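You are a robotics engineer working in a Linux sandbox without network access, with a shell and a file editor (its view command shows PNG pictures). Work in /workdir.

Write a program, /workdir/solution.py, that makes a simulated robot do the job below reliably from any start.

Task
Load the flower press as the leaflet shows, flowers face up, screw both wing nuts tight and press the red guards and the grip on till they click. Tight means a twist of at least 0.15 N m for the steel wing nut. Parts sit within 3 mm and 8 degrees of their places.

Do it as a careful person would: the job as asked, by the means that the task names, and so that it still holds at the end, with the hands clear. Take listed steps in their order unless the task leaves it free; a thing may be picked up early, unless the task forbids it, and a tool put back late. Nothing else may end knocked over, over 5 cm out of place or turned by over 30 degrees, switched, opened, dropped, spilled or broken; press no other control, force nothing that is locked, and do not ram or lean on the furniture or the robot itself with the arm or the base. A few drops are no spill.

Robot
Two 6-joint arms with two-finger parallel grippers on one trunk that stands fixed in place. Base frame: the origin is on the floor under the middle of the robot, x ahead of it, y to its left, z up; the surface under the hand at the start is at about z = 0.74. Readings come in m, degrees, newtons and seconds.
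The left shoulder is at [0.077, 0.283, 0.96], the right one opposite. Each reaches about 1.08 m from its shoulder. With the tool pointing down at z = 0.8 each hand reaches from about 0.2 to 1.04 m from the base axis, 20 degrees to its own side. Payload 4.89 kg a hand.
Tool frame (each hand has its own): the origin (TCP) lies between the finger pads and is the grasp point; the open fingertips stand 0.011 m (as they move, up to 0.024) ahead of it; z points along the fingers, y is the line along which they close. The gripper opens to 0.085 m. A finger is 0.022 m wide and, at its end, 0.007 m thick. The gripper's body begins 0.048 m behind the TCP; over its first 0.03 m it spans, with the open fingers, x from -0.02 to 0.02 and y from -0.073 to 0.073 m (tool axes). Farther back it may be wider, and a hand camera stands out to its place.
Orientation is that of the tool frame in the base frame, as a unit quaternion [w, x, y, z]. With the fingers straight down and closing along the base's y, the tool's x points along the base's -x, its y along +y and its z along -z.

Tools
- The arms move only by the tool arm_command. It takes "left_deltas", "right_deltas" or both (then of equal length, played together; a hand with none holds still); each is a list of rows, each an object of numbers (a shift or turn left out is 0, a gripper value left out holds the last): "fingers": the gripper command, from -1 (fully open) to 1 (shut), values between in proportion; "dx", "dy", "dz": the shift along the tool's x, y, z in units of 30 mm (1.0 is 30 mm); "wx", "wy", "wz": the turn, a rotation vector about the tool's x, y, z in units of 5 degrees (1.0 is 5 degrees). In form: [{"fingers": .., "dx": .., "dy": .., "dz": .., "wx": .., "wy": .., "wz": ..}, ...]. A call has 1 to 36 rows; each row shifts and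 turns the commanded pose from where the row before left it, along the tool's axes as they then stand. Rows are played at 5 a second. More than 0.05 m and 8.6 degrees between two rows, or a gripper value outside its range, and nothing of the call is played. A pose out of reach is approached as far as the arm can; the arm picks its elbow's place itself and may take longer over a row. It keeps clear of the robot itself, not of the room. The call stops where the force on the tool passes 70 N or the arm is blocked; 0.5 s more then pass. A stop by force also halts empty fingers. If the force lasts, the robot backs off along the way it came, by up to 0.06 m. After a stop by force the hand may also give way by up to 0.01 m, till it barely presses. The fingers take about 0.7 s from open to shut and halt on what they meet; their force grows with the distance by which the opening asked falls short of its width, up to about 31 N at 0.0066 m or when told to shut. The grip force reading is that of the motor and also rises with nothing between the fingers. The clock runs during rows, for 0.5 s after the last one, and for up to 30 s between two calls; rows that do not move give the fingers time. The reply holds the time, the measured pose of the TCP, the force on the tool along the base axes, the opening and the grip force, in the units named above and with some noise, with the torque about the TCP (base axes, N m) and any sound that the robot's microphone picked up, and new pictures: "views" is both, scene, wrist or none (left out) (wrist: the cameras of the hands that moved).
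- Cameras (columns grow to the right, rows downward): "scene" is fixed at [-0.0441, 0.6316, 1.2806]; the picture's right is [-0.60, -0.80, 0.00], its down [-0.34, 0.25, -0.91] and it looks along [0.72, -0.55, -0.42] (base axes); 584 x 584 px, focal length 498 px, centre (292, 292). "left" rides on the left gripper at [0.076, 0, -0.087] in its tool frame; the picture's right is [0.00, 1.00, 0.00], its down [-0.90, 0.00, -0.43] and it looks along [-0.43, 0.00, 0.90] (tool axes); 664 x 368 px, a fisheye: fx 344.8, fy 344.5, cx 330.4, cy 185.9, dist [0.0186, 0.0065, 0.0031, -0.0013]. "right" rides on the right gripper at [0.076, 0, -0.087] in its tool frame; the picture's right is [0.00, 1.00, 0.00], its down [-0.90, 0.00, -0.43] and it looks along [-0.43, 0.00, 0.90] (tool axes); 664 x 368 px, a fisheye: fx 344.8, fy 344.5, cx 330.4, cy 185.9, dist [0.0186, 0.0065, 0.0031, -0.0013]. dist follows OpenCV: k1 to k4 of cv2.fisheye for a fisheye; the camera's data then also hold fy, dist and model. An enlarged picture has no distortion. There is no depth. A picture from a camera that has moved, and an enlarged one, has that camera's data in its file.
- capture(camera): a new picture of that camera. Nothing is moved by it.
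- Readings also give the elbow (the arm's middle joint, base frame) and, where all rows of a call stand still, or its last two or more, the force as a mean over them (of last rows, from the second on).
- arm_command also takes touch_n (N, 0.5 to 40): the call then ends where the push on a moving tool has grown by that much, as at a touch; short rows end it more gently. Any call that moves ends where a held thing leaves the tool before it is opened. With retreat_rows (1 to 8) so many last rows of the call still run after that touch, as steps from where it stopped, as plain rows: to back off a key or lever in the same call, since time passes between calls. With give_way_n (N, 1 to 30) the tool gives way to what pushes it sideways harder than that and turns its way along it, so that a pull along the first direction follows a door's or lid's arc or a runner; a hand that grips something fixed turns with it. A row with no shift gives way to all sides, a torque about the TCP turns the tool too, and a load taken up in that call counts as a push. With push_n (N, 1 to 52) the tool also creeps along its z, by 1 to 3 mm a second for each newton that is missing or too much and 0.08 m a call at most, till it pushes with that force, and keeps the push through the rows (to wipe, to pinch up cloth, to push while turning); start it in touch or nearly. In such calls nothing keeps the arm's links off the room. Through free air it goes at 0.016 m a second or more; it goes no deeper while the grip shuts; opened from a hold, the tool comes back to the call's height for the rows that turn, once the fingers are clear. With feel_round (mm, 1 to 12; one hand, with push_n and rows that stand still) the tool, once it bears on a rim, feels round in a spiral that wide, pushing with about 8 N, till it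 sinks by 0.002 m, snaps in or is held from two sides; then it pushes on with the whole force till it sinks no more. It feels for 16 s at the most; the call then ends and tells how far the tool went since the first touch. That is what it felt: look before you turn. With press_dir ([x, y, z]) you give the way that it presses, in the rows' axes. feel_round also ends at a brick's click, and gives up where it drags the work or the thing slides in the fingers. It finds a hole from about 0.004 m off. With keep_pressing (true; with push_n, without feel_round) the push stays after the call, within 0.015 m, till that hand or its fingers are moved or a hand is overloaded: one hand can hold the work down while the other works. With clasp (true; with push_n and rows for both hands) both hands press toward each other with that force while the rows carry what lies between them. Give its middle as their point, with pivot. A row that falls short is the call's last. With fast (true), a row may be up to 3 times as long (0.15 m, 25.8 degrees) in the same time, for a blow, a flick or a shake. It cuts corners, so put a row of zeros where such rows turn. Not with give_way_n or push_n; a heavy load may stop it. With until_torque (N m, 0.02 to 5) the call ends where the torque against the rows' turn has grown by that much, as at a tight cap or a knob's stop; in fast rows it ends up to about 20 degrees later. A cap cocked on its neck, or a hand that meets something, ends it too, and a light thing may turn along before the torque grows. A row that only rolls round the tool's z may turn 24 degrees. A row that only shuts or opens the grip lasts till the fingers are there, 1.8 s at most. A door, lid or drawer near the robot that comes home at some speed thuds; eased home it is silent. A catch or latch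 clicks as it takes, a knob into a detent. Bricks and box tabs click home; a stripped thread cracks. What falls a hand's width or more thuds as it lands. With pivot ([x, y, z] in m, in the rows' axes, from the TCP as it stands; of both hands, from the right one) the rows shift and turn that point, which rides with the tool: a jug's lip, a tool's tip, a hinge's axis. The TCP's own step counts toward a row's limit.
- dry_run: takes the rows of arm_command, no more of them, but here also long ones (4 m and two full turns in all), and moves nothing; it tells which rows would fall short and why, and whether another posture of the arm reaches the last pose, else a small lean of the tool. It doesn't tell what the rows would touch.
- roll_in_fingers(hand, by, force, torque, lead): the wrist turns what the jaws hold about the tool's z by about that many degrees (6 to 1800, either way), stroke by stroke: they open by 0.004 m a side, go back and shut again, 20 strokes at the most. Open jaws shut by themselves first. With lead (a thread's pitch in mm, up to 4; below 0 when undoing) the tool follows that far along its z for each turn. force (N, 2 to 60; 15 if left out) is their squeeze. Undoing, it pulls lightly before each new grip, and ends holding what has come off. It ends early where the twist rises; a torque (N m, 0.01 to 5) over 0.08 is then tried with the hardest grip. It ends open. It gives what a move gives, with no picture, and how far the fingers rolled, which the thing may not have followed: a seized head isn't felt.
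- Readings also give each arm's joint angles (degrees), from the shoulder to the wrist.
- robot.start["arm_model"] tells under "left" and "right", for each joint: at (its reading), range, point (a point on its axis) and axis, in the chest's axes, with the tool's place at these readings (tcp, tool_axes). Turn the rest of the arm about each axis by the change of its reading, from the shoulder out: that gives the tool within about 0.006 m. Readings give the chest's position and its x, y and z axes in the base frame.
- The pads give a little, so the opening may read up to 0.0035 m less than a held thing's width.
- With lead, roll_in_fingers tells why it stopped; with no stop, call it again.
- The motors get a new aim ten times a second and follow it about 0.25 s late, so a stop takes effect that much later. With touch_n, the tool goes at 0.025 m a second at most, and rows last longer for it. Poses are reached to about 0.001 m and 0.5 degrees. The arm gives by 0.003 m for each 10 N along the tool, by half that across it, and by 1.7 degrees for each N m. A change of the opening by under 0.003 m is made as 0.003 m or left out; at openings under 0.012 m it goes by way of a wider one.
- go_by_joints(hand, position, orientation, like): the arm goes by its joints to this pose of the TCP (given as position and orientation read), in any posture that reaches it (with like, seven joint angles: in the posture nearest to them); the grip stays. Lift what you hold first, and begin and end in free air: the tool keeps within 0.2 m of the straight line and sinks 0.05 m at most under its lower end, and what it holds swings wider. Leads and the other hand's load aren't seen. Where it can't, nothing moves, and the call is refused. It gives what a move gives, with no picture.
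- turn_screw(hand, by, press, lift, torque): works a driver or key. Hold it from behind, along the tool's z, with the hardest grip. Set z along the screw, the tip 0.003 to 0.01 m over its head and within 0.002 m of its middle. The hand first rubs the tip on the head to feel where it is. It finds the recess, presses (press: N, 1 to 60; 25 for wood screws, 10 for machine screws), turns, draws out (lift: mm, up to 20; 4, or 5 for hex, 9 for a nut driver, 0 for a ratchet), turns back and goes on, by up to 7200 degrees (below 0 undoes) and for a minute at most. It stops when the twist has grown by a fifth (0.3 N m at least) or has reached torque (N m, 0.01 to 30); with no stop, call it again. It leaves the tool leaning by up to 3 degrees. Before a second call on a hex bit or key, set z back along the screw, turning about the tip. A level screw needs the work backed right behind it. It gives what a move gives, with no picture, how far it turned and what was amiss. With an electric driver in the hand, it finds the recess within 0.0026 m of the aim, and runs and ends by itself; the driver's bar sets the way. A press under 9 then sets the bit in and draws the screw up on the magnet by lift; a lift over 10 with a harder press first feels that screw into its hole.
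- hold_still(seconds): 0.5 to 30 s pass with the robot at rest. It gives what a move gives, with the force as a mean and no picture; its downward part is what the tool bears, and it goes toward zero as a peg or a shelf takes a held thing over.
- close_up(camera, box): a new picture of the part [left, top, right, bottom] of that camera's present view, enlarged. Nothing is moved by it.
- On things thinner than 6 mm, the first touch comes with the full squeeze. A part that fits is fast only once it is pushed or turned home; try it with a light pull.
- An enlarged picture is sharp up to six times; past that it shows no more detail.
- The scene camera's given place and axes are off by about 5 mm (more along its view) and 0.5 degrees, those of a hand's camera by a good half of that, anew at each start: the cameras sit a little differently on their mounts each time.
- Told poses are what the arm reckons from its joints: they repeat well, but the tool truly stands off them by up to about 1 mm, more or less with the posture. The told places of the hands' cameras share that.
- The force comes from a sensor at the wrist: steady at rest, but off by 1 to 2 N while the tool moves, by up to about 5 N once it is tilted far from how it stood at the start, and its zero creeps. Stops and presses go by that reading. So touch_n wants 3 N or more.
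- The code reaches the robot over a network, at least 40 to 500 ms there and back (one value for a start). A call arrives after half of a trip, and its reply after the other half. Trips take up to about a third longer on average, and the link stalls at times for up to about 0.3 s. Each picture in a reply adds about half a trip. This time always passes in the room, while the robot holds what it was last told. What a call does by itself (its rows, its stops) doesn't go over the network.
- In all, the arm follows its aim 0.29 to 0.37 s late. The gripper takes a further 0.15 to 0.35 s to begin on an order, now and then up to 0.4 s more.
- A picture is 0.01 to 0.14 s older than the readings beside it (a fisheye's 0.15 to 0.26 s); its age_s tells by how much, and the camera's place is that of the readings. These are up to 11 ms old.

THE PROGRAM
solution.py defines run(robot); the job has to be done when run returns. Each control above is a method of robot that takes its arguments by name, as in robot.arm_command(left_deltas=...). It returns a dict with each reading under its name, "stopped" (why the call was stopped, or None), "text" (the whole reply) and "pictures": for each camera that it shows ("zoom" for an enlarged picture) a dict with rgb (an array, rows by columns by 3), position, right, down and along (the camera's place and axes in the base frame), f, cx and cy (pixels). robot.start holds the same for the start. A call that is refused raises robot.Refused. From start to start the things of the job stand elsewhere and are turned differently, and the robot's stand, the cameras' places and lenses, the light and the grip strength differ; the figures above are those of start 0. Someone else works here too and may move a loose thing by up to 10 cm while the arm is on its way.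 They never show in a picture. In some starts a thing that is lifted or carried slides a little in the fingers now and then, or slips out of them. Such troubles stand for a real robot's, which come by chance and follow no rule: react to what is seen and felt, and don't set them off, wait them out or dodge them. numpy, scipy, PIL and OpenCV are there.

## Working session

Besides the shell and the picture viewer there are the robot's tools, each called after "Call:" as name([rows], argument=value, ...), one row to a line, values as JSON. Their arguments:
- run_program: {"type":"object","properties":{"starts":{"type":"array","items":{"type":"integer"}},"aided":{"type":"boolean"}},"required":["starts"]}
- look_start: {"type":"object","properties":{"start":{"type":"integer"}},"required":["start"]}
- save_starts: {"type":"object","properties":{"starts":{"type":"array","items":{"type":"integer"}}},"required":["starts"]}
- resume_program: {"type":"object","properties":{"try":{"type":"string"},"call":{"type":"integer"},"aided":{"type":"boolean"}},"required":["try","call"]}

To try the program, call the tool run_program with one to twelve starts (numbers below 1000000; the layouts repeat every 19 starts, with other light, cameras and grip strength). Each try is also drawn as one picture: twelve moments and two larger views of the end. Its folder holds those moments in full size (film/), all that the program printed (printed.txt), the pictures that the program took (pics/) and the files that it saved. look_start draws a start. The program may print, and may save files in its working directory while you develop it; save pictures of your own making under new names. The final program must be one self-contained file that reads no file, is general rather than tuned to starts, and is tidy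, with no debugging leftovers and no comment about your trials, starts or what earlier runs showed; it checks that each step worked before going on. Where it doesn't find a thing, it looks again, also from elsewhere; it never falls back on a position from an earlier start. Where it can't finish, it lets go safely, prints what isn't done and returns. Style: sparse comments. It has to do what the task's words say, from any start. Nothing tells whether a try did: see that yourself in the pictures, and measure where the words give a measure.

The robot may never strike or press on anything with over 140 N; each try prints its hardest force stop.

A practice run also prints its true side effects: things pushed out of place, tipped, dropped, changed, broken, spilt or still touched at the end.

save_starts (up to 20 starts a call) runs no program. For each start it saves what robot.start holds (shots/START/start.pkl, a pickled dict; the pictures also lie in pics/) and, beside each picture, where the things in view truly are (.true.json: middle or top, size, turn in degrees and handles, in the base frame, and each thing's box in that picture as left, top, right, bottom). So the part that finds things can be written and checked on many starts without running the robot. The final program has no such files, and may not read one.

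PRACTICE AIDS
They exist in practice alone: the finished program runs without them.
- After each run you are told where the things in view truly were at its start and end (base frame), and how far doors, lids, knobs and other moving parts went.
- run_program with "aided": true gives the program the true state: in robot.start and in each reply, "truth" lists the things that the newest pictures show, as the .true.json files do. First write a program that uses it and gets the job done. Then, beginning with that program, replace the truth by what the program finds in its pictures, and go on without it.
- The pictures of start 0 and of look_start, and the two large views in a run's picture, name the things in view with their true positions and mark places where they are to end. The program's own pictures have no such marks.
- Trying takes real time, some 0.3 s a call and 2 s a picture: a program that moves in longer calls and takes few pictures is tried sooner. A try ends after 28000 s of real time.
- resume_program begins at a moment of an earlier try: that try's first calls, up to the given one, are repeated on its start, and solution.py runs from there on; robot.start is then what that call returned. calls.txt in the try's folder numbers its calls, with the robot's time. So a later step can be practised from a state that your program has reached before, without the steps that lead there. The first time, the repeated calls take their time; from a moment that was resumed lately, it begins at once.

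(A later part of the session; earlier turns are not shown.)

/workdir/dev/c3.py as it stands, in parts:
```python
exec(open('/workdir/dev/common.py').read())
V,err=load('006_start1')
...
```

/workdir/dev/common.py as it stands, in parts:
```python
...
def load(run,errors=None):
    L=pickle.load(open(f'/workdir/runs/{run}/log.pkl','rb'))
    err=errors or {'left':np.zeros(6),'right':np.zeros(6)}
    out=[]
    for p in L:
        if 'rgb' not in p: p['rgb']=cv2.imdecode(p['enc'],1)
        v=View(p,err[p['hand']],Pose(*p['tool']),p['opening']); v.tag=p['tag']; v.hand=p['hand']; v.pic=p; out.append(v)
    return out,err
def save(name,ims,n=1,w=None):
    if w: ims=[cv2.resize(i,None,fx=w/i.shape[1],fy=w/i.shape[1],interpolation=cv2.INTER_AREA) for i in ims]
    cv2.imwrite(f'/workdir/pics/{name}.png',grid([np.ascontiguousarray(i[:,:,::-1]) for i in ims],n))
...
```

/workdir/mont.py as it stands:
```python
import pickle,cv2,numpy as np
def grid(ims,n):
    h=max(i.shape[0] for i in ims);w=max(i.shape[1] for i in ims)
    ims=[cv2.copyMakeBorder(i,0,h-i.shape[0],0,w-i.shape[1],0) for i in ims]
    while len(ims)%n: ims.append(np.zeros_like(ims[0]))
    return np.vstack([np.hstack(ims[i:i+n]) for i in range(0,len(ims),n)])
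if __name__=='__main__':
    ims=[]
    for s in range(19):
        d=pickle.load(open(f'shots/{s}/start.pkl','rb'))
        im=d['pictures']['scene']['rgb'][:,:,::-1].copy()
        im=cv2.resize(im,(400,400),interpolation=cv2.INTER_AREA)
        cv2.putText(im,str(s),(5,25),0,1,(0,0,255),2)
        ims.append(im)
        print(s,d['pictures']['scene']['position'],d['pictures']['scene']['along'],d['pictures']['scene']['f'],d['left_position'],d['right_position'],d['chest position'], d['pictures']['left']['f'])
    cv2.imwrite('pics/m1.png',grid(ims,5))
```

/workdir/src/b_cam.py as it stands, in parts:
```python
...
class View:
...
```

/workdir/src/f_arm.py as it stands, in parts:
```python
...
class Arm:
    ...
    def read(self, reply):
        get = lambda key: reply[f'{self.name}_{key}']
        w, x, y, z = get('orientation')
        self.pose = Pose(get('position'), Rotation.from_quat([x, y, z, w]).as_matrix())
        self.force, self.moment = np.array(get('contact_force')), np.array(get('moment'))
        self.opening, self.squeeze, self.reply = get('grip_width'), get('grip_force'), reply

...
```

```bash
cd /workdir; sed -n 13,27p runs/011_start1/printed.txt | cut -c1-200; python3 - <<'E'
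s=open('dev/common.py').read()
s=s.replace("v=View(p,err[p['hand']],","v=View(p,p['error'] if 'error' in p and errors is None else err[p['hand']],")
open('dev/common.py','w').write(s)
exec(s)
V,_=load('011_start1')
ims=[]
for i in (16,17,18,19,20,36,37,38,39,40):
    im=V[i].rgb.copy(); cv2.putText(im,'%d t%.0f w%.1f'%(i,V[i].pic['time'],V[i].opening*1000),(5,40),0,1.2,(255,0,255),2); ims.append(im)
save('a',ims,5,320)
E
```

```text
   sheet [-0.8   0.33 22.65] yaw 0.17 z [ 0.015 -0.001  1.   ] 0.92
2  0.0454 held [15.26  0.14 21.44] yaw 179.77 z [-0.004 -0.003 -1.   ] 0.95
   tip shift [ 0.23  0.37 -0.  ] 0.53
   rel [ -0.     0.18 102.54] yaw 0.09 z [ 0.002 -0.001  1.   ]
   seat [ 0.07 -0.47 25.55] yaw 0.09 z [ 0.002 -0.003  1.   ] [-0.1  0.1  0.9]
left base [795.2   18.11 739.62] yaw -12.79 z [0.001 0.002 1.   ] 0.82
   sheet [-0.39 -0.72 28.78] yaw -0.10 z [ 0.015 -0.001  1.   ] 0.72
3  0.0454 held [15.25 -0.86 22.58] yaw -179.92 z [ 0.008  0.007 -1.   ] 0.89
   tip shift [ 0.2  -0.36  0.  ] 0.54
   rel [ -0.12   0.5  102.83] yaw 0.19 z [ 0.001 -0.001  1.   ]
   seat [-0.26  1.06 28.8 ] yaw 0.19 z [-0.001 -0.001  1.   ] [-0.3  0.   1.5]
right base [795.68  17.8  741.39] yaw -12.78 z [0.001 0.003 1.   ] 0.82
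   sheet [-0.71  0.73 25.69] yaw -0.18 z [-0.006 -0.001  1.   ] 0.9
4  0.0446 held [14.71 -0.23 20.9 ] yaw -179.95 z [-0.007 -0.004 -1.   ] 0.94
   tip shift [-0.38  0.26 -0.  ] 0.64
```

View /workdir/pics/a.png

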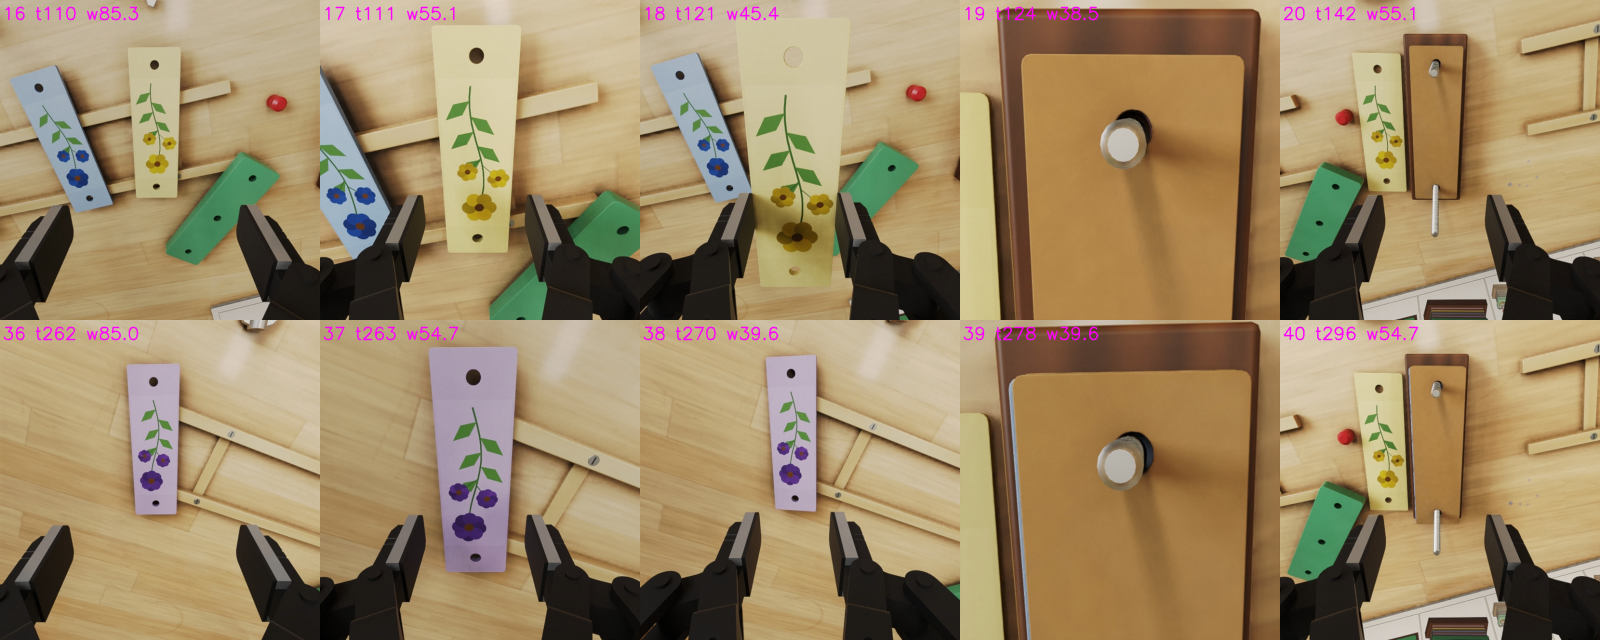

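```bash
cd /workdir && ls && wc -l src/* dev/* && cat mk.sh
```

```text
__pycache__
dev
mk.sh
mont.py
pics
runs
shots
solution.py
src
start0
tt.py
   68 src/a_geo.py
   32 src/b_cam.py
   81 src/c_shapes.py
  137 src/d_fit.py
  116 src/f_arm.py
   74 dev/arm1.py
   29 dev/c1.py
   31 dev/c2.py
   29 dev/c3.py
   24 dev/common.py
   30 dev/dbg.py
   19 dev/e1.py
   27 dev/e2.py
   15 dev/e3.py
   38 dev/e4.py
   34 dev/e5.py
   11 dev/g.py
   58 dev/lib0.py
   17 dev/m1.py
   18 dev/m2.py
    9 dev/x.py
  897 total
#!/bin/bash
cd /workdir; cat src/[a-f]_*.py dev/dbg.py "$@" > solution.py; python3 -m py_compile solution.py
```

```bash
cd /workdir && cat src/a_geo.py src/b_cam.py src/c_shapes.py
```

```text
"""Loads the flower press, tightens its wing nuts and presses on the guards and the grip."""
import itertools

import cv2
import numpy as np
from scipy import ndimage
from scipy.optimize import least_squares
from scipy.spatial.transform import Rotation

MM = 0.001
X, Y, Z = np.eye(3)


def unit(v):
    v = np.asarray(v, float)
    return v / (np.linalg.norm(v, axis=-1, keepdims=True) + 1e-12)


def turn(axis, degrees):
    return Rotation.from_rotvec(unit(axis) * np.radians(degrees)).as_matrix()


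def swing(a, b):
    """The shortest turn that takes direction a to direction b."""
    return turn(np.cross(a, b), angle(a, b))


def angle(a, b):
    return np.degrees(np.arccos(np.clip(unit(a) @ unit(b), -1, 1)))


def wrap(degrees, period=360):
    return (degrees + period / 2) % period - period / 2


def heading(v):
    return np.degrees(np.arctan2(v[1], v[0]))


def apart(a, b):
    return float(np.linalg.norm(np.asarray(a)[:2] - np.asarray(b)[:2]))


class Pose:
    def __init__(self, p=(0, 0, 0), R=None):
        self.p = np.array(p, float)
        self.R = np.eye(3) if R is None else np.array(R, float)

    def __mul__(self, other):
        return Pose(self(other.p), self.R @ other.R)

    def __call__(self, points):
        return np.asarray(points, float) @ self.R.T + self.p

    def inverse(self):
        return Pose(-self.R.T @ self.p, self.R.T)

    def shifted(self, by):
        return Pose(self.p + by, self.R)

    def nudged(self, step):
        """Moved by three millimetre and three degree values along and about its own axes."""
        return self * Pose(np.asarray(step[:3]) * MM, Rotation.from_rotvec(np.radians(step[3:])).as_matrix())


def downward(yaw=0.0, tilt=0.0):
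    """Tool axes with the fingers down; a positive tilt swings them toward the camera's side."""
    return turn(Z, yaw) @ np.diag([-1.0, 1.0, -1.0]) @ turn(Y, tilt)


# ---------------------------------------------------------------- cameras

CAMERA_MOUNT = Pose([0.076, 0, -0.087], np.array([[0, 1, 0], [-0.9025, 0, -0.4308], [-0.4308, 0, 0.9025]]).T)


class View:
    def __init__(self, picture, error, tool=None, opening=None):
        axes = np.array([picture[k] for k in ('right', 'down', 'along')], float).T
        self.told = Pose(picture['position'], Rotation.from_matrix(axes).as_matrix())
        self.pose, self.tool, self.opening = self.told.nudged(error), tool, opening
        self.rgb = picture['rgb']
        self.f = picture['f']
        self.centre = np.array([picture['cx'], picture['cy']])
        self.dist = picture.get('dist')

    def project(self, points):
        q = (points - self.pose.p) @ self.pose.R
        if self.dist is None:
            return self.centre + self.f * q[..., :2] / np.maximum(q[..., 2:], 1e-6)
        t = np.arctan2(np.linalg.norm(q[..., :2], axis=-1, keepdims=True), q[..., 2:])
        bend = 1 + sum(k * t ** (2 * i + 2) for i, k in enumerate(self.dist))
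        return self.centre + self.f * t * bend * unit(q[..., :2])

    def rays(self, pixels):
        q = (np.asarray(pixels, float) - self.centre) / self.f
        return np.concatenate([q, np.ones_like(q[..., :1])], -1) @ self.pose.R.T

    def on_level(self, pixels, z):
        rays, eye = self.rays(pixels), self.pose.p
        return eye + rays * (z - eye[2]) / rays[..., 2:]


# ---------------------------------------------------------------- the parts (sizes in mm, z = 0 at each part's foot)

def ring(radius, z, x=0.0, n=28):
    t = np.linspace(0, 2 * np.pi, n, endpoint=False)
    return np.stack([x + radius * np.cos(t), radius * np.sin(t), np.full(n, float(z))], 1) * MM


def lathe(*profile, x=0.0):
    return np.vstack([ring(radius, z, x) for radius, z in profile])


def box(xs, ys, zs):
    return np.array(list(itertools.product(xs, ys, zs)), float) * MM


def slab(length, width, height, corner):
    rounded = lathe((corner, 0), (corner, height))[::2]
    return np.vstack([rounded + offset for offset in box((corner - length / 2, length / 2 - corner),
                                                         (corner - width / 2, width / 2 - corner), (0,))])


def wing(side):
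    outline = ((6.5, 2.4), (11.7, 4.3), (18.6, 12), (17.9, 17.7), (13, 17.7), (6.5, 9))
    return np.array([(side * x, y, z) for x, z in outline for y in (-1.3, 1.3)]) * MM


class Shape:
    """Convex pieces whose joint outline is seen, rims that face up, screens that hide them, and further shapes."""

    def __init__(self, pieces, rims=(), screens=(), extras=()):
        self.pieces, self.rims, self.screens, self.extras = list(pieces), list(rims), list(screens), list(extras)
        self.points = np.vstack(self.pieces + self.screens)
        self.size = np.ptp(self.points, axis=0)
        self.middle = Z * (self.points[:, 2].min() + self.size[2] / 2)


STUD_X, STUD_TOP, BASE_TOP = 61, 100, 16
STUD_TIPS = box((-STUD_X, STUD_X), (0,), (STUD_TOP,))


def stud(foot, x=0.0):
    return Shape([lathe((2.85, foot), (2.85, STUD_TOP - 1.2), (1.8, STUD_TOP), x=x)], [ring(1.8, STUD_TOP, x)])


def press_shape(level):
    """The press, loaded up to this level."""
    studs = [stud(level, x) for x in (-STUD_X, STUD_X)]
    load = [slab(158, 50, level, 2)] if level > BASE_TOP else []
    board = np.vstack([slab(170, 56, BASE_TOP - 1.5, 2), slab(167.5, 53.5, BASE_TOP, 2)])
    return Shape([board], screens=load + [s.points for s in studs], extras=studs)


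SHAPES = {
    'base': press_shape(BASE_TOP),
    'sheet': Shape([slab(150, 45, 4, 2)], [ring(3.75, 4, x) for x in (-STUD_X, STUD_X)]),
    'top': Shape([slab(156, 48, 12, 3)], [ring(3.75, 12, x) for x in (-STUD_X, 0, STUD_X)]),
    'washer': Shape([lathe((11.5, 0), (11.5, 5))]),
    'nut': Shape([lathe((7.2, 0), (7.2, 9)), wing(-1), wing(1)]),
    'guard': Shape([lathe((7, 0), (7, 13), (4, 16))]),
    'grip': Shape([lathe((3, 0), (4, 1), (4, 10)), lathe((8, 10), (8, 18)),
                   lathe((8, 18), (14, 22), (14, 30.5), (9, 35))]),
    'block': Shape([slab(48, 29, 18, 2)], [ring(4.6, 18)]),
}


def finger_reach(opening):
    """How far the fingertips stand ahead of the TCP."""
    return 0.011 + 0.0572 * (np.sqrt(1 - ((opening / 2 - 0.0052) / 0.0572) ** 2) - 0.758)


def gripper_boxes(opening):
    """The hand as boxes (x range, y range, z range in mm of the tool frame)."""
    half, tip = opening / 2 / MM, finger_reach(opening) / MM
    boxes = [((-20, 20), (-45, 45), (-78, -48)), ((-40, 40), (-45, 45), (-300, -78)), ((40, 98), (-18, 18), (-112, -70))]
    for s in (-1, 1):
        boxes += [((-11, 11), sorted((s * half, s * (half + 7.5))), (tip - 38, tip)),
                  ((-9, 9), sorted((s * half, s * (half + 14))), (tip - 38, tip - 7)),
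                  ((-14, 14), sorted((s * half, s * (half + 31))), (-75, tip - 36))]
    return boxes
```

```bash
cd /workdir && cat src/d_fit.py src/f_arm.py
```

```text
# ---------------------------------------------------------------- fitting a shape to the edges in pictures

def covered(view, pieces, margin=0):
    """A mask of the pixels that these convex pieces (base frame) cover."""
    mask = np.zeros(view.rgb.shape[:2], np.uint8)
    camera = view.pose
    for piece in pieces:
        piece = piece[(piece - camera.p) @ camera.R[:, 2] > 0.005]
        if len(piece) > 2:
            pixels = np.clip(view.project(piece), -9000, 9000)
            cv2.fillConvexPoly(mask, cv2.convexHull(np.round(pixels * 8).astype(np.int32)), 1, shift=3)
    if margin:
        mask = ndimage.maximum_filter(mask, 2 * int(margin) + 1)
    return mask > 0


def lookup(image, pixels, outside=0):
    x, y = np.moveaxis(np.round(pixels).astype(int), -1, 0)
    inside = (x >= 0) & (y >= 0) & (x < image.shape[1]) & (y < image.shape[0])
    return np.where(inside, image[np.where(inside, y, 0), np.where(inside, x, 0)], outside)


def prepare(view, hiding=()):
    """Adds to a view its smoothed picture and the mask of what the hand and its load hide."""
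    boxes = gripper_boxes(view.opening)
    hand = [view.tool(box(*b)) for b in boxes[:1] + boxes[3:]]
    view.hidden = covered(view, hand + list(hiding), max(3, view.f * 0.008))
    view.smooth = cv2.GaussianBlur(np.sqrt(view.rgb.astype(np.float32) + 8) * 16, (0, 0), 0.9)
    return view


def hull(piece, pose, view):
    pixels = view.project(pose(piece)).astype(np.float32)
    order = cv2.convexHull(pixels, returnPoints=False)[:, 0]
    return piece[order], pixels[order]


def within(polygon, pixels, margin):
    sides = np.roll(polygon, -1, 0) - polygon
    inward = unit(sides[:, ::-1] * [-1, 1])
    return (np.einsum('psk,sk->ps', pixels[:, None] - polygon, inward) > -margin).all(1)


def outline(shape, pose, view, samples=260):
    """Points (part frame) on the visible outline and rims, with their normals in the picture."""
    solids = [hull(piece, pose, view) for piece in shape.pieces]
    screens = [hull(piece, pose, view)[1] for piece in shape.screens]
    from_above = (view.pose.p - pose(shape.middle)) @ pose.R[:, 2] > 0
    loops = solids + [(rim, view.project(pose(rim))) for rim in shape.rims if from_above]
    lengths = [np.linalg.norm(np.roll(pixels, -1, 0) - pixels, axis=1) for _, pixels in loops]
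    spacing = sum(map(np.sum, lengths)) / samples
    found = [outline(extra, pose, view, samples // 3) for extra in shape.extras]
    for i, ((corners, pixels), length) in enumerate(zip(loops, lengths)):
        ends, solid = np.cumsum(length), i < len(solids)
        along = np.arange(0, ends[-1], max(1.5, spacing if solid else spacing / 3))
        k = np.searchsorted(ends, along, side='right')
        after = (k + 1) % len(corners)
        share = 1 - (ends[k] - along) / (length[k] + 1e-9)
        points = corners[k] + share[:, None] * (corners[after] - corners[k])
        seen = view.project(pose(points))
        keep = ~lookup(view.hidden, seen, True)
        for other in screens + [polygon for j, (_, polygon) in enumerate(solids) if solid and j != i]:
            keep &= ~within(other, seen, 1.5)
        found.append((points[keep], unit((pixels[after] - pixels[k])[:, ::-1] * [1, -1])[keep]))
    return tuple(map(np.vstack, zip(*found)))


def find_edges(view, pixels, normals, reach):
    """For each point: where along its normal, within reach pixels, the best edge lies, and its strength."""
    stride = max(0.5, reach / 12)
    offsets = np.arange(-reach - 3 * stride, reach + 3.1 * stride, stride)
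    profile = 0
    for side in (-1.5, 0, 1.5):
        at = pixels[:, None] + normals[:, None] * offsets[:, None] + (normals[:, ::-1] * [side, -side])[:, None]
        profile = profile + cv2.remap(view.smooth, at.astype(np.float32), None, cv2.INTER_LINEAR,
                                      borderMode=cv2.BORDER_REPLICATE) / 3
    slope = ndimage.gaussian_filter1d(profile, 0.8, axis=1, order=1) / stride
    grey = slope.mean(2, keepdims=True)
    slope = np.sqrt(grey[..., 0] ** 2 + 3 * np.sum((slope - grey) ** 2, 2))
    peaks = (slope[:, 1:-1] >= slope[:, :-2]) & (slope[:, 1:-1] > slope[:, 2:])
    merit = np.sqrt(slope[:, 1:-1]) * peaks * np.exp(-0.5 * (offsets[1:-1] / reach) ** 2)
    k, rows = merit.argmax(1) + 1, np.arange(len(pixels))
    a, b, c = slope[rows, k - 1], slope[rows, k], slope[rows, k + 1]
    shift = np.clip(0.5 * (a - c) / np.minimum(a - 2 * b + c, -1e-6), -0.5, 0.5)
    return offsets[k] + shift * stride, b * peaks[rows, k - 1]


def edge_marks(shape, pose, view, reach):
    """Outline points, their normals, the edges found within reach (m), and pixels per metre."""
    points, normals = outline(shape, pose, view)
    if len(points) < 8:
        return None
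    pixels = view.project(pose(points))
    scale = view.f / max(0.02, np.mean((pose(points) - view.pose.p) @ view.pose.R[:, 2]))
    offset, strength = find_edges(view, pixels, normals, max(2.0, reach * scale))
    return points, normals, pixels + normals * offset[:, None], np.minimum(1, strength / 2), scale


def misfit(marks, pose, view):
    points, normals, edges, weight, scale = marks
    return np.sum((view.project(pose(points)) - edges) * normals, 1) / scale


def fit(shape, pose, views, freedom, reaches=(4, 2.5, 1.5, 1, 0.6)):
    """The pose that best lays the shape on the edges, and the share of its outline that lies on one.

    freedom: how far the first pose may be off, in mm along and degrees about the part's axes.
    """
    first, freedom = pose * Pose(shape.middle), np.maximum(freedom, 1e-3)
    place = lambda step: first.nudged(step * freedom) * Pose(-shape.middle)
    step = np.zeros(6)
    for reach in np.array(reaches) * MM:
        found = [(m, v) for v in views for m in [edge_marks(shape, place(step), v, reach)] if m]
        if not found:
            return pose, 0.0
        errors = lambda s: np.concatenate([misfit(m, p, v) for p in [place(s)] for m, v in found]) / (0.35 * reach)
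        strength = np.concatenate([m[3] for m, _ in found])
        slopes = np.stack([errors(step + 0.01 * e) for e in np.eye(6)], 1)
        now = errors(step)
        slopes, change = (slopes - now[:, None]) / 0.01, np.zeros(6)
        for _ in range(6):
            weighted = slopes.T * (0.1 * strength / (1 + (now + slopes @ change) ** 2) ** 2)
            change = -np.linalg.solve(weighted @ slopes + np.eye(6), weighted @ now + step)
        step = step + change
    return place(step), agreement(shape, place(step), views)


def agreement(shape, pose, views):
    hits = []
    for view in views:
        marks = edge_marks(shape, pose, view, 2.5 * MM)
        if marks:
            near = np.abs(misfit(marks, pose, view)) < max(0.5 * MM, 1 / marks[4])
            hits.append(near * marks[3])
    return float(np.concatenate(hits).mean()) if hits else 0.0


# ---------------------------------------------------------------- one arm

SHOULDER = np.array([0.06, 0.42, 0.96])
STILL = {'dx': 0.0}


class Trouble(Exception):
    """A step did not work; the job looks again and goes on from what it sees."""


def lean_and_yaw(R):
    return R[:, 2], heading(-(swing(-Z, R[:, 2]).T @ R)[:, 0])


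class Arm:
    def __init__(self, robot, name):
        self.robot, self.name = robot, name
        self.side = 1 if name == 'left' else -1
        self.lens = robot.start['pictures'].get(name) or dict(f=344.8,cx=330.4,cy=185.9,dist=[0.0186,0.0065,0.0031,-0.0013])
        self.camera_error = np.zeros(6)
        self.read(robot.start)
        self.aim = self.pose

    def read(self, reply):
        get = lambda key: reply[f'{self.name}_{key}']
        w, x, y, z = get('orientation')
        self.pose = Pose(get('position'), Rotation.from_quat([x, y, z, w]).as_matrix())
        self.force, self.moment = np.array(get('contact_force')), np.array(get('moment'))
        self.opening, self.squeeze, self.reply = get('grip_width'), get('grip_force'), reply

    def posture(self, pose):
        """The shoulder's distance to the wrist, the wrist's roll and the arm's heading at this pose."""
        z = pose.R[:, 2]
        wrist = pose.p - 0.242 * z - SHOULDER * [1, self.side, 1]
        azimuth = heading(wrist) + self.side * np.degrees(np.arcsin(min(1, 0.134 / np.hypot(*wrist[:2]))))
        out, across = turn(Z, azimuth) @ X, turn(Z, azimuth) @ Y
        link = unit(np.cross(z, across))
        wrist = wrist - 0.1 * link
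        roll = np.degrees(np.arctan2(pose.R[:, 1] @ link, -pose.R[:, 0] @ link))
        return np.hypot(wrist @ out, wrist[2]), roll, azimuth

    def reaches(self, *poses):
        return all(0.25 < stretch < 0.803 and abs(roll) < 162 for stretch, roll, _ in map(self.posture, poses))

    def path(self, start, goal, step=0.04, degrees=8):
        """Poses along a straight line, turning the way that the wrist's range allows."""
        ends = []
        for pose in (start, goal):
            lean, yaw = lean_and_yaw(pose.R)
            _, roll, azimuth = self.posture(pose)
            ends.append((lean, azimuth - roll + wrap(yaw - azimuth + roll)))
        (lean0, yaw0), (lean1, yaw1) = ends
        leaning = angle(lean0, lean1)
        spin = np.hypot(leaning, abs(yaw1 - yaw0) + leaning * angle(lean0, -Z) / 100)
        count = int(np.ceil(max(np.linalg.norm(goal.p - start.p) / step, spin / degrees, 1e-6)))
        return [Pose(start.p + t * (goal.p - start.p),
                     swing(-Z, turn(np.cross(lean0, lean1), t * leaning) @ lean0) @ downward(yaw0 + t * (yaw1 - yaw0)))
                for t in np.arange(1, count + 1) / count]

    def follow(self, poses, opening=None, still=1, **options):
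        """Plays the poses as rows. Returns why the arm stopped early, or None."""
        rows, first, poses = [], self.aim, list(poses)
        poses += (poses or [self.aim])[-1:] * still
        for a, b in zip([self.aim] + poses, poses):
            d = a.inverse() * b
            values = np.concatenate([d.p / 0.03, np.degrees(Rotation.from_matrix(d.R).as_rotvec()) / 5])
            rows.append(dict(zip(('dx', 'dy', 'dz', 'wx', 'wy', 'wz'), np.round(values, 6).tolist())))
        if opening is not None:
            rows[0]['fingers'] = float(np.clip(1 - 2 * opening / 0.085, -1, 1))
        for i in range(0, len(rows), 36):
            self.read(self.robot.arm_command(**{self.name + '_deltas': rows[i:i + 36]}, **options))
            if self.reply['stopped']:
                self.aim = self.pose
                if 'touch_n' in options and 'push_n' not in options:
                    near = min(poses, key=lambda pose: np.linalg.norm(pose.p - self.pose.p))
                    way = unit(poses[-1].p - first.p)
                    self.aim = near.shifted(way * (way @ (self.pose.p - near.p)))
                return self.reply['stopped']
        self.aim = self.pose if 'push_n' in options else poses[-1]
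        return None

    def move(self, goal, opening=None, step=0.04, **options):
        return self.follow(self.path(self.aim, goal, step), opening, **options)

    def settle(self, goal):
        """Moves to the goal and corrects what the arm misses it by."""
        self.move(goal)
        for tolerance in (0.45, 0.55, 0.65, 0.75, 0.85):
            miss = goal.inverse() * self.pose
            spin = np.degrees(Rotation.from_matrix(miss.R).as_rotvec())
            shift = self.pose.p - goal.p
            shifted = max(np.hypot(*shift[:2]), abs(shift[2]) / 1.5) > tolerance * MM
            turned = max(abs(spin[2]) * 2, np.hypot(*spin[:2])) > tolerance
            if not (shifted or turned):
                break
            self.aim = Pose(self.pose.p if shifted else goal.p, self.pose.R if turned else goal.R)
            self.move(goal)

    def grip(self, opening):
        self.follow([self.aim], opening, still=0)
        return self.opening

    def look(self, at=None, width=None, hiding=()):
        """An enlarged picture about this point, about width metres across."""
        centre, half = np.array([332.0, 184.0]), 184
        if at is not None:
            camera = (self.pose * CAMERA_MOUNT).nudged(self.camera_error)
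            lens = View(dict(self.lens, rgb=None, position=camera.p, right=camera.R[:, 0], down=camera.R[:, 1],
                             along=camera.R[:, 2]), np.zeros(6))
            if width:
                half = int(np.clip(lens.f * width / 2 / np.linalg.norm(at - camera.p), 56, 184))
            centre = np.clip(lens.project(at), half, [664 - half, 368 - half]).round()
        reply = self.robot.close_up(camera=self.name, box=[int(v) for v in (*(centre - half), *(centre + half))])
        return prepare(View(reply['pictures']['zoom'], self.camera_error, self.pose, self.opening), hiding)
```

```bash
cd /workdir && cat dev/dbg.py dev/x.py dev/e5.py dev/common.py dev/g.py; cat tt.py
```

```text
import pickle,time,sys
LOG=[]
_look=Arm.look
def _dlook(self,*a,**k):
    v=_look(self,*a,**k)
    v.n=len(LOG)
    LOG.append(dict(position=v.told.p,right=v.told.R[:,0],down=v.told.R[:,1],along=v.told.R[:,2],f=v.f,cx=v.centre[0],cy=v.centre[1],
        enc=cv2.imencode('.jpg',v.rgb,[1,96,cv2.IMWRITE_JPEG_SAMPLING_FACTOR,cv2.IMWRITE_JPEG_SAMPLING_FACTOR_444])[1],tag=sys._getframe(1).f_code.co_name,hand=self.name,tool=(v.tool.p,v.tool.R),opening=v.opening,error=self.camera_error.copy(),time=self.reply['time']))
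    return v
Arm.look=_dlook
def dump(): pickle.dump(LOG,open('log.pkl','wb'))
def st(a,tag=''):
    z,y=lean_and_yaw(a.pose.R)
    print(tag,'t',a.reply['time'],'p',(a.pose.p*1000).round(1),'z',z[:2].round(3),'yaw %.1f'%y,'F',a.force,'M',a.moment,'w',a.opening,a.squeeze,'|'.join(l for l in a.reply['text'].split('\n') if not l.startswith(('left','right','chest','time'))))
def ps(p): return '%s yaw %.2f z %s'%((p.p*1000).round(2),heading(p.R[:,0]),p.R[:,2].round(3))
def draw(v,shape,pose,im=None,col=(255,0,255)):
    im=v.rgb.copy() if im is None else im
    pts,n=outline(shape,pose,v)
    for u in v.project(pose(pts)): cv2.circle(im,(int(u[0]*16),int(u[1]*16)),12,col,-1,cv2.LINE_AA,4)
    return im
def show(name,v,*sp):
    im=v.rgb.copy()
    for s,p in sp: im=draw(v,s,p,im)
    cv2.imwrite(name+'.png',im[:,:,::-1])
def scene(robot,name,P,half=50):
    c=View(robot.capture(camera='scene')['pictures']['scene'],np.zeros(6)); u=np.clip(c.project(np.array(P)),half,584-half)
    cv2.imwrite(name+'.png',robot.close_up(camera='scene',box=[int(x) for x in (*(u-half),*(u+half))])['pictures']['zoom']['rgb'][:,:,::-1])
def eye(p,R): return Pose(np.array(p)-R@CAMERA_MOUNT.p,R)
ERR={'right':[1.45,-1.03,-4.7,0.27,0.03,0.23],'left':[0.62,1.12,-3.7,-0.02,0.18,-0.09]}
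def arms(robot):
    A=[Arm(robot,'left'),Arm(robot,'right')]
    for a in A: a.camera_error[:]=ERR[a.name]
    return A
def park(a): a.move(Pose([a.aim.p[0],a.aim.p[1],max(a.aim.p[2],.9)],a.aim.R)); a.move(Pose([.62,.33*a.side,.92],downward()),opening=.085)
def seebase(a,base,level):
    a.move(eye(base([-.07,0,.25]),downward(heading(base.R[:,0])))); v=a.look()
    b,q=fit(press_shape(level),base,[v],[3,3,2,.1,.1,3]); print(a.name,'base',ps(b),round(q,2)); return b,v
def run(robot):
  try:
    L,R=arms(robot)
    base=Pose([.796,.019,.74],turn(Z,-13)); level=16
    D=[(.797,.131,-2),(.794,.22,0),(.766,.283,0),(.762,.359,-3),(.8,.449,-11)]
    B=[(.78,-.36,-3),(.766,-.188,-13),(.762,-.279,2),(.779,-.46,21),(.879,-.143,-42)]
    base,_=seebase(L,base,16)
    for i in range(10):
        a=(L,R)[i%2]; x,y,yaw=(D,B)[i%2][i//2]; sh=SHAPES['top' if i==9 else 'sheet']; W=sh.size[1]
        P=Pose([x,y,.75 if i<9 else .746],turn(Z,yaw))
        a.move(eye(P([-.07,0,.23]),downward(yaw))); v=a.look(); P,q=fit(sh,P,[v],[5,5,4,3,5,3],(6,4,2.5,1.5,1,.6))
        g=lambda: P*Pose([.015,0,(-.0015 if i<9 else .003)+finger_reach(W)],downward(0))
        a.move(g().shifted(Z*.03),opening=W+.01); v=a.look(); P,q=fit(sh,P,[v],[3,3,2,1,1,3]); G=g()
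        a.settle(G.shifted(Z*.008)); s=a.move(G,step=.0015,touch_n=4)
        a.grip(W-.005); plan=a.pose.inverse()*P
        a.move(G.shifted(Z*.125)); v=a.look(); Q,q=fit(sh,a.pose*plan,[v],[3,3,3,2,3,3]); held=a.pose.inverse()*Q
        print(i,'touch' if s else '',a.opening,'held',ps(held),round(q,2))
        if i==9: show('toph',v,(sh,Q))
        goal=lambda z: base*Pose([0,0,z])*held.inverse()
        a.settle(goal(.105)); v=a.look(base(STUD_TIPS[0]),.03)
        hole=(a.pose*held)(ring(3.6,sh.size[2]/MM,-61)); v.hidden|=~covered(v,[hole])
        tip=base*Pose([-.061,0,0]); t2,q=fit(stud(level),tip,[v],[1.5,1.5,.01,.01,.01,.01],(1.2,.8,.5,.3)); show('tip%d'%i,v,(stud(level),t2))
        print('   tip shift',((t2.p-tip.p)*1000).round(2),round(q,2))
        base=base.shifted(t2.p-tip.p); a.settle(goal(.103)); print('   rel',ps(base.inverse()*a.pose*held))
        s=a.move(goal(.090),step=.0015,touch_n=4)
        if s: st(a,'thread'); return
        s=a.move(goal(level*MM+.006),step=.005,touch_n=6)
        if s: st(a,'slide'); return
        s=a.move(goal(level*MM-.004),step=.001,touch_n=4); print('   seat',ps(base.inverse()*a.pose*held),a.force)
        a.move(a.aim.shifted(Z*.001)); a.grip(W+.01); a.move(goal(.11)); level+=sh.size[2]/MM
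        base,v=seebase(a,base,level)
        P,q=fit(sh,base*Pose([0,0,level*MM-sh.size[2]]),[v],[2,2,3,1,1,2]); print('   sheet',ps(base.inverse()*P),round(q,2)); show('end%d'%i,v,(press_shape(level),base),(sh,P))
        park(a)
  finally: dump()
import sys,pickle,glob,time
sys.path.insert(0,'/workdir')
from mont import grid
for f in sorted(glob.glob('/workdir/src/[a-d]_*.py')): exec(compile(open(f).read(),f,'exec'))
def load(run,errors=None):
    L=pickle.load(open(f'/workdir/runs/{run}/log.pkl','rb'))
    err=errors or {'left':np.zeros(6),'right':np.zeros(6)}
    out=[]
    for p in L:
        if 'rgb' not in p: p['rgb']=cv2.imdecode(p['enc'],1)
        v=View(p,p['error'] if 'error' in p and errors is None else err[p['hand']],Pose(*p['tool']),p['opening']); v.tag=p['tag']; v.hand=p['hand']; v.pic=p; out.append(v)
    return out,err
def save(name,ims,n=1,w=None):
    if w: ims=[cv2.resize(i,None,fx=w/i.shape[1],fy=w/i.shape[1],interpolation=cv2.INTER_AREA) for i in ims]
    cv2.imwrite(f'/workdir/pics/{name}.png',grid([np.ascontiguousarray(i[:,:,::-1]) for i in ims],n))
def draw(v,shape,pose,im=None,col=(255,0,255)):
    im=v.rgb.copy() if im is None else im
    pts,n=outline(shape,pose,v)
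    for u in v.project(pose(pts)): cv2.circle(im,(int(u[0]*16),int(u[1]*16)),12,col,-1,cv2.LINE_AA,4)
    return im
def crop(v,im,P,half=0.1,out=400):
    u=v.project(np.array(P)); h=int(half*v.f/((P-v.pose.p)@v.pose.R[:,2]))
    return cv2.resize(cv2.getRectSubPix(im,(2*h,2*h),(float(u[0]),float(u[1]))),(out,out),interpolation=cv2.INTER_CUBIC)
def ps(p): return '%s yaw %.2f z %s'%((p.p*1000).round(2),heading(p.R[:,0]),p.R[:,2].round(3))
import sys,cv2,numpy as np
sys.path.insert(0,'/workdir')
from mont import grid
# usage: g.py out ncols maxw files...
out,n,w=sys.argv[1],int(sys.argv[2]),int(sys.argv[3])
ims=[]
for f in sys.argv[4:]:
    im=cv2.imread(f); k=w/im.shape[1]
    if k!=1: im=cv2.resize(im,None,fx=k,fy=k,interpolation=cv2.INTER_AREA)
    cv2.putText(im,f.split('/')[-1][:-4],(3,14),0,0.5,(255,0,255),1); ims.append(im)
cv2.imwrite(out,grid(ims,n))
import json,sys
for s in range(19):
    seen={}
    for c in ['scene','left','right']:
        d=json.load(open(f'shots/{s}/pics/000_{c}.true.json'))
        for t in d['things']:
            seen[(t['name'],tuple(t['centre']))]=t
    print('--- start',s)
    for k in sorted(seen,key=lambda k:(k[0],k[1][1])):
        t=seen[k]
        ex={a:b for a,b in t.items() if a not in('name','centre','size','yaw','tilt','foot_top_z','box')}
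        print(' ',t['name'][:22].ljust(22),t['centre'],t['size'] if s==0 or t['name'] not in ('corrugated divider','flower blotter') else '',t['yaw'],t['tilt'],t['foot_top_z'],ex or '')
```

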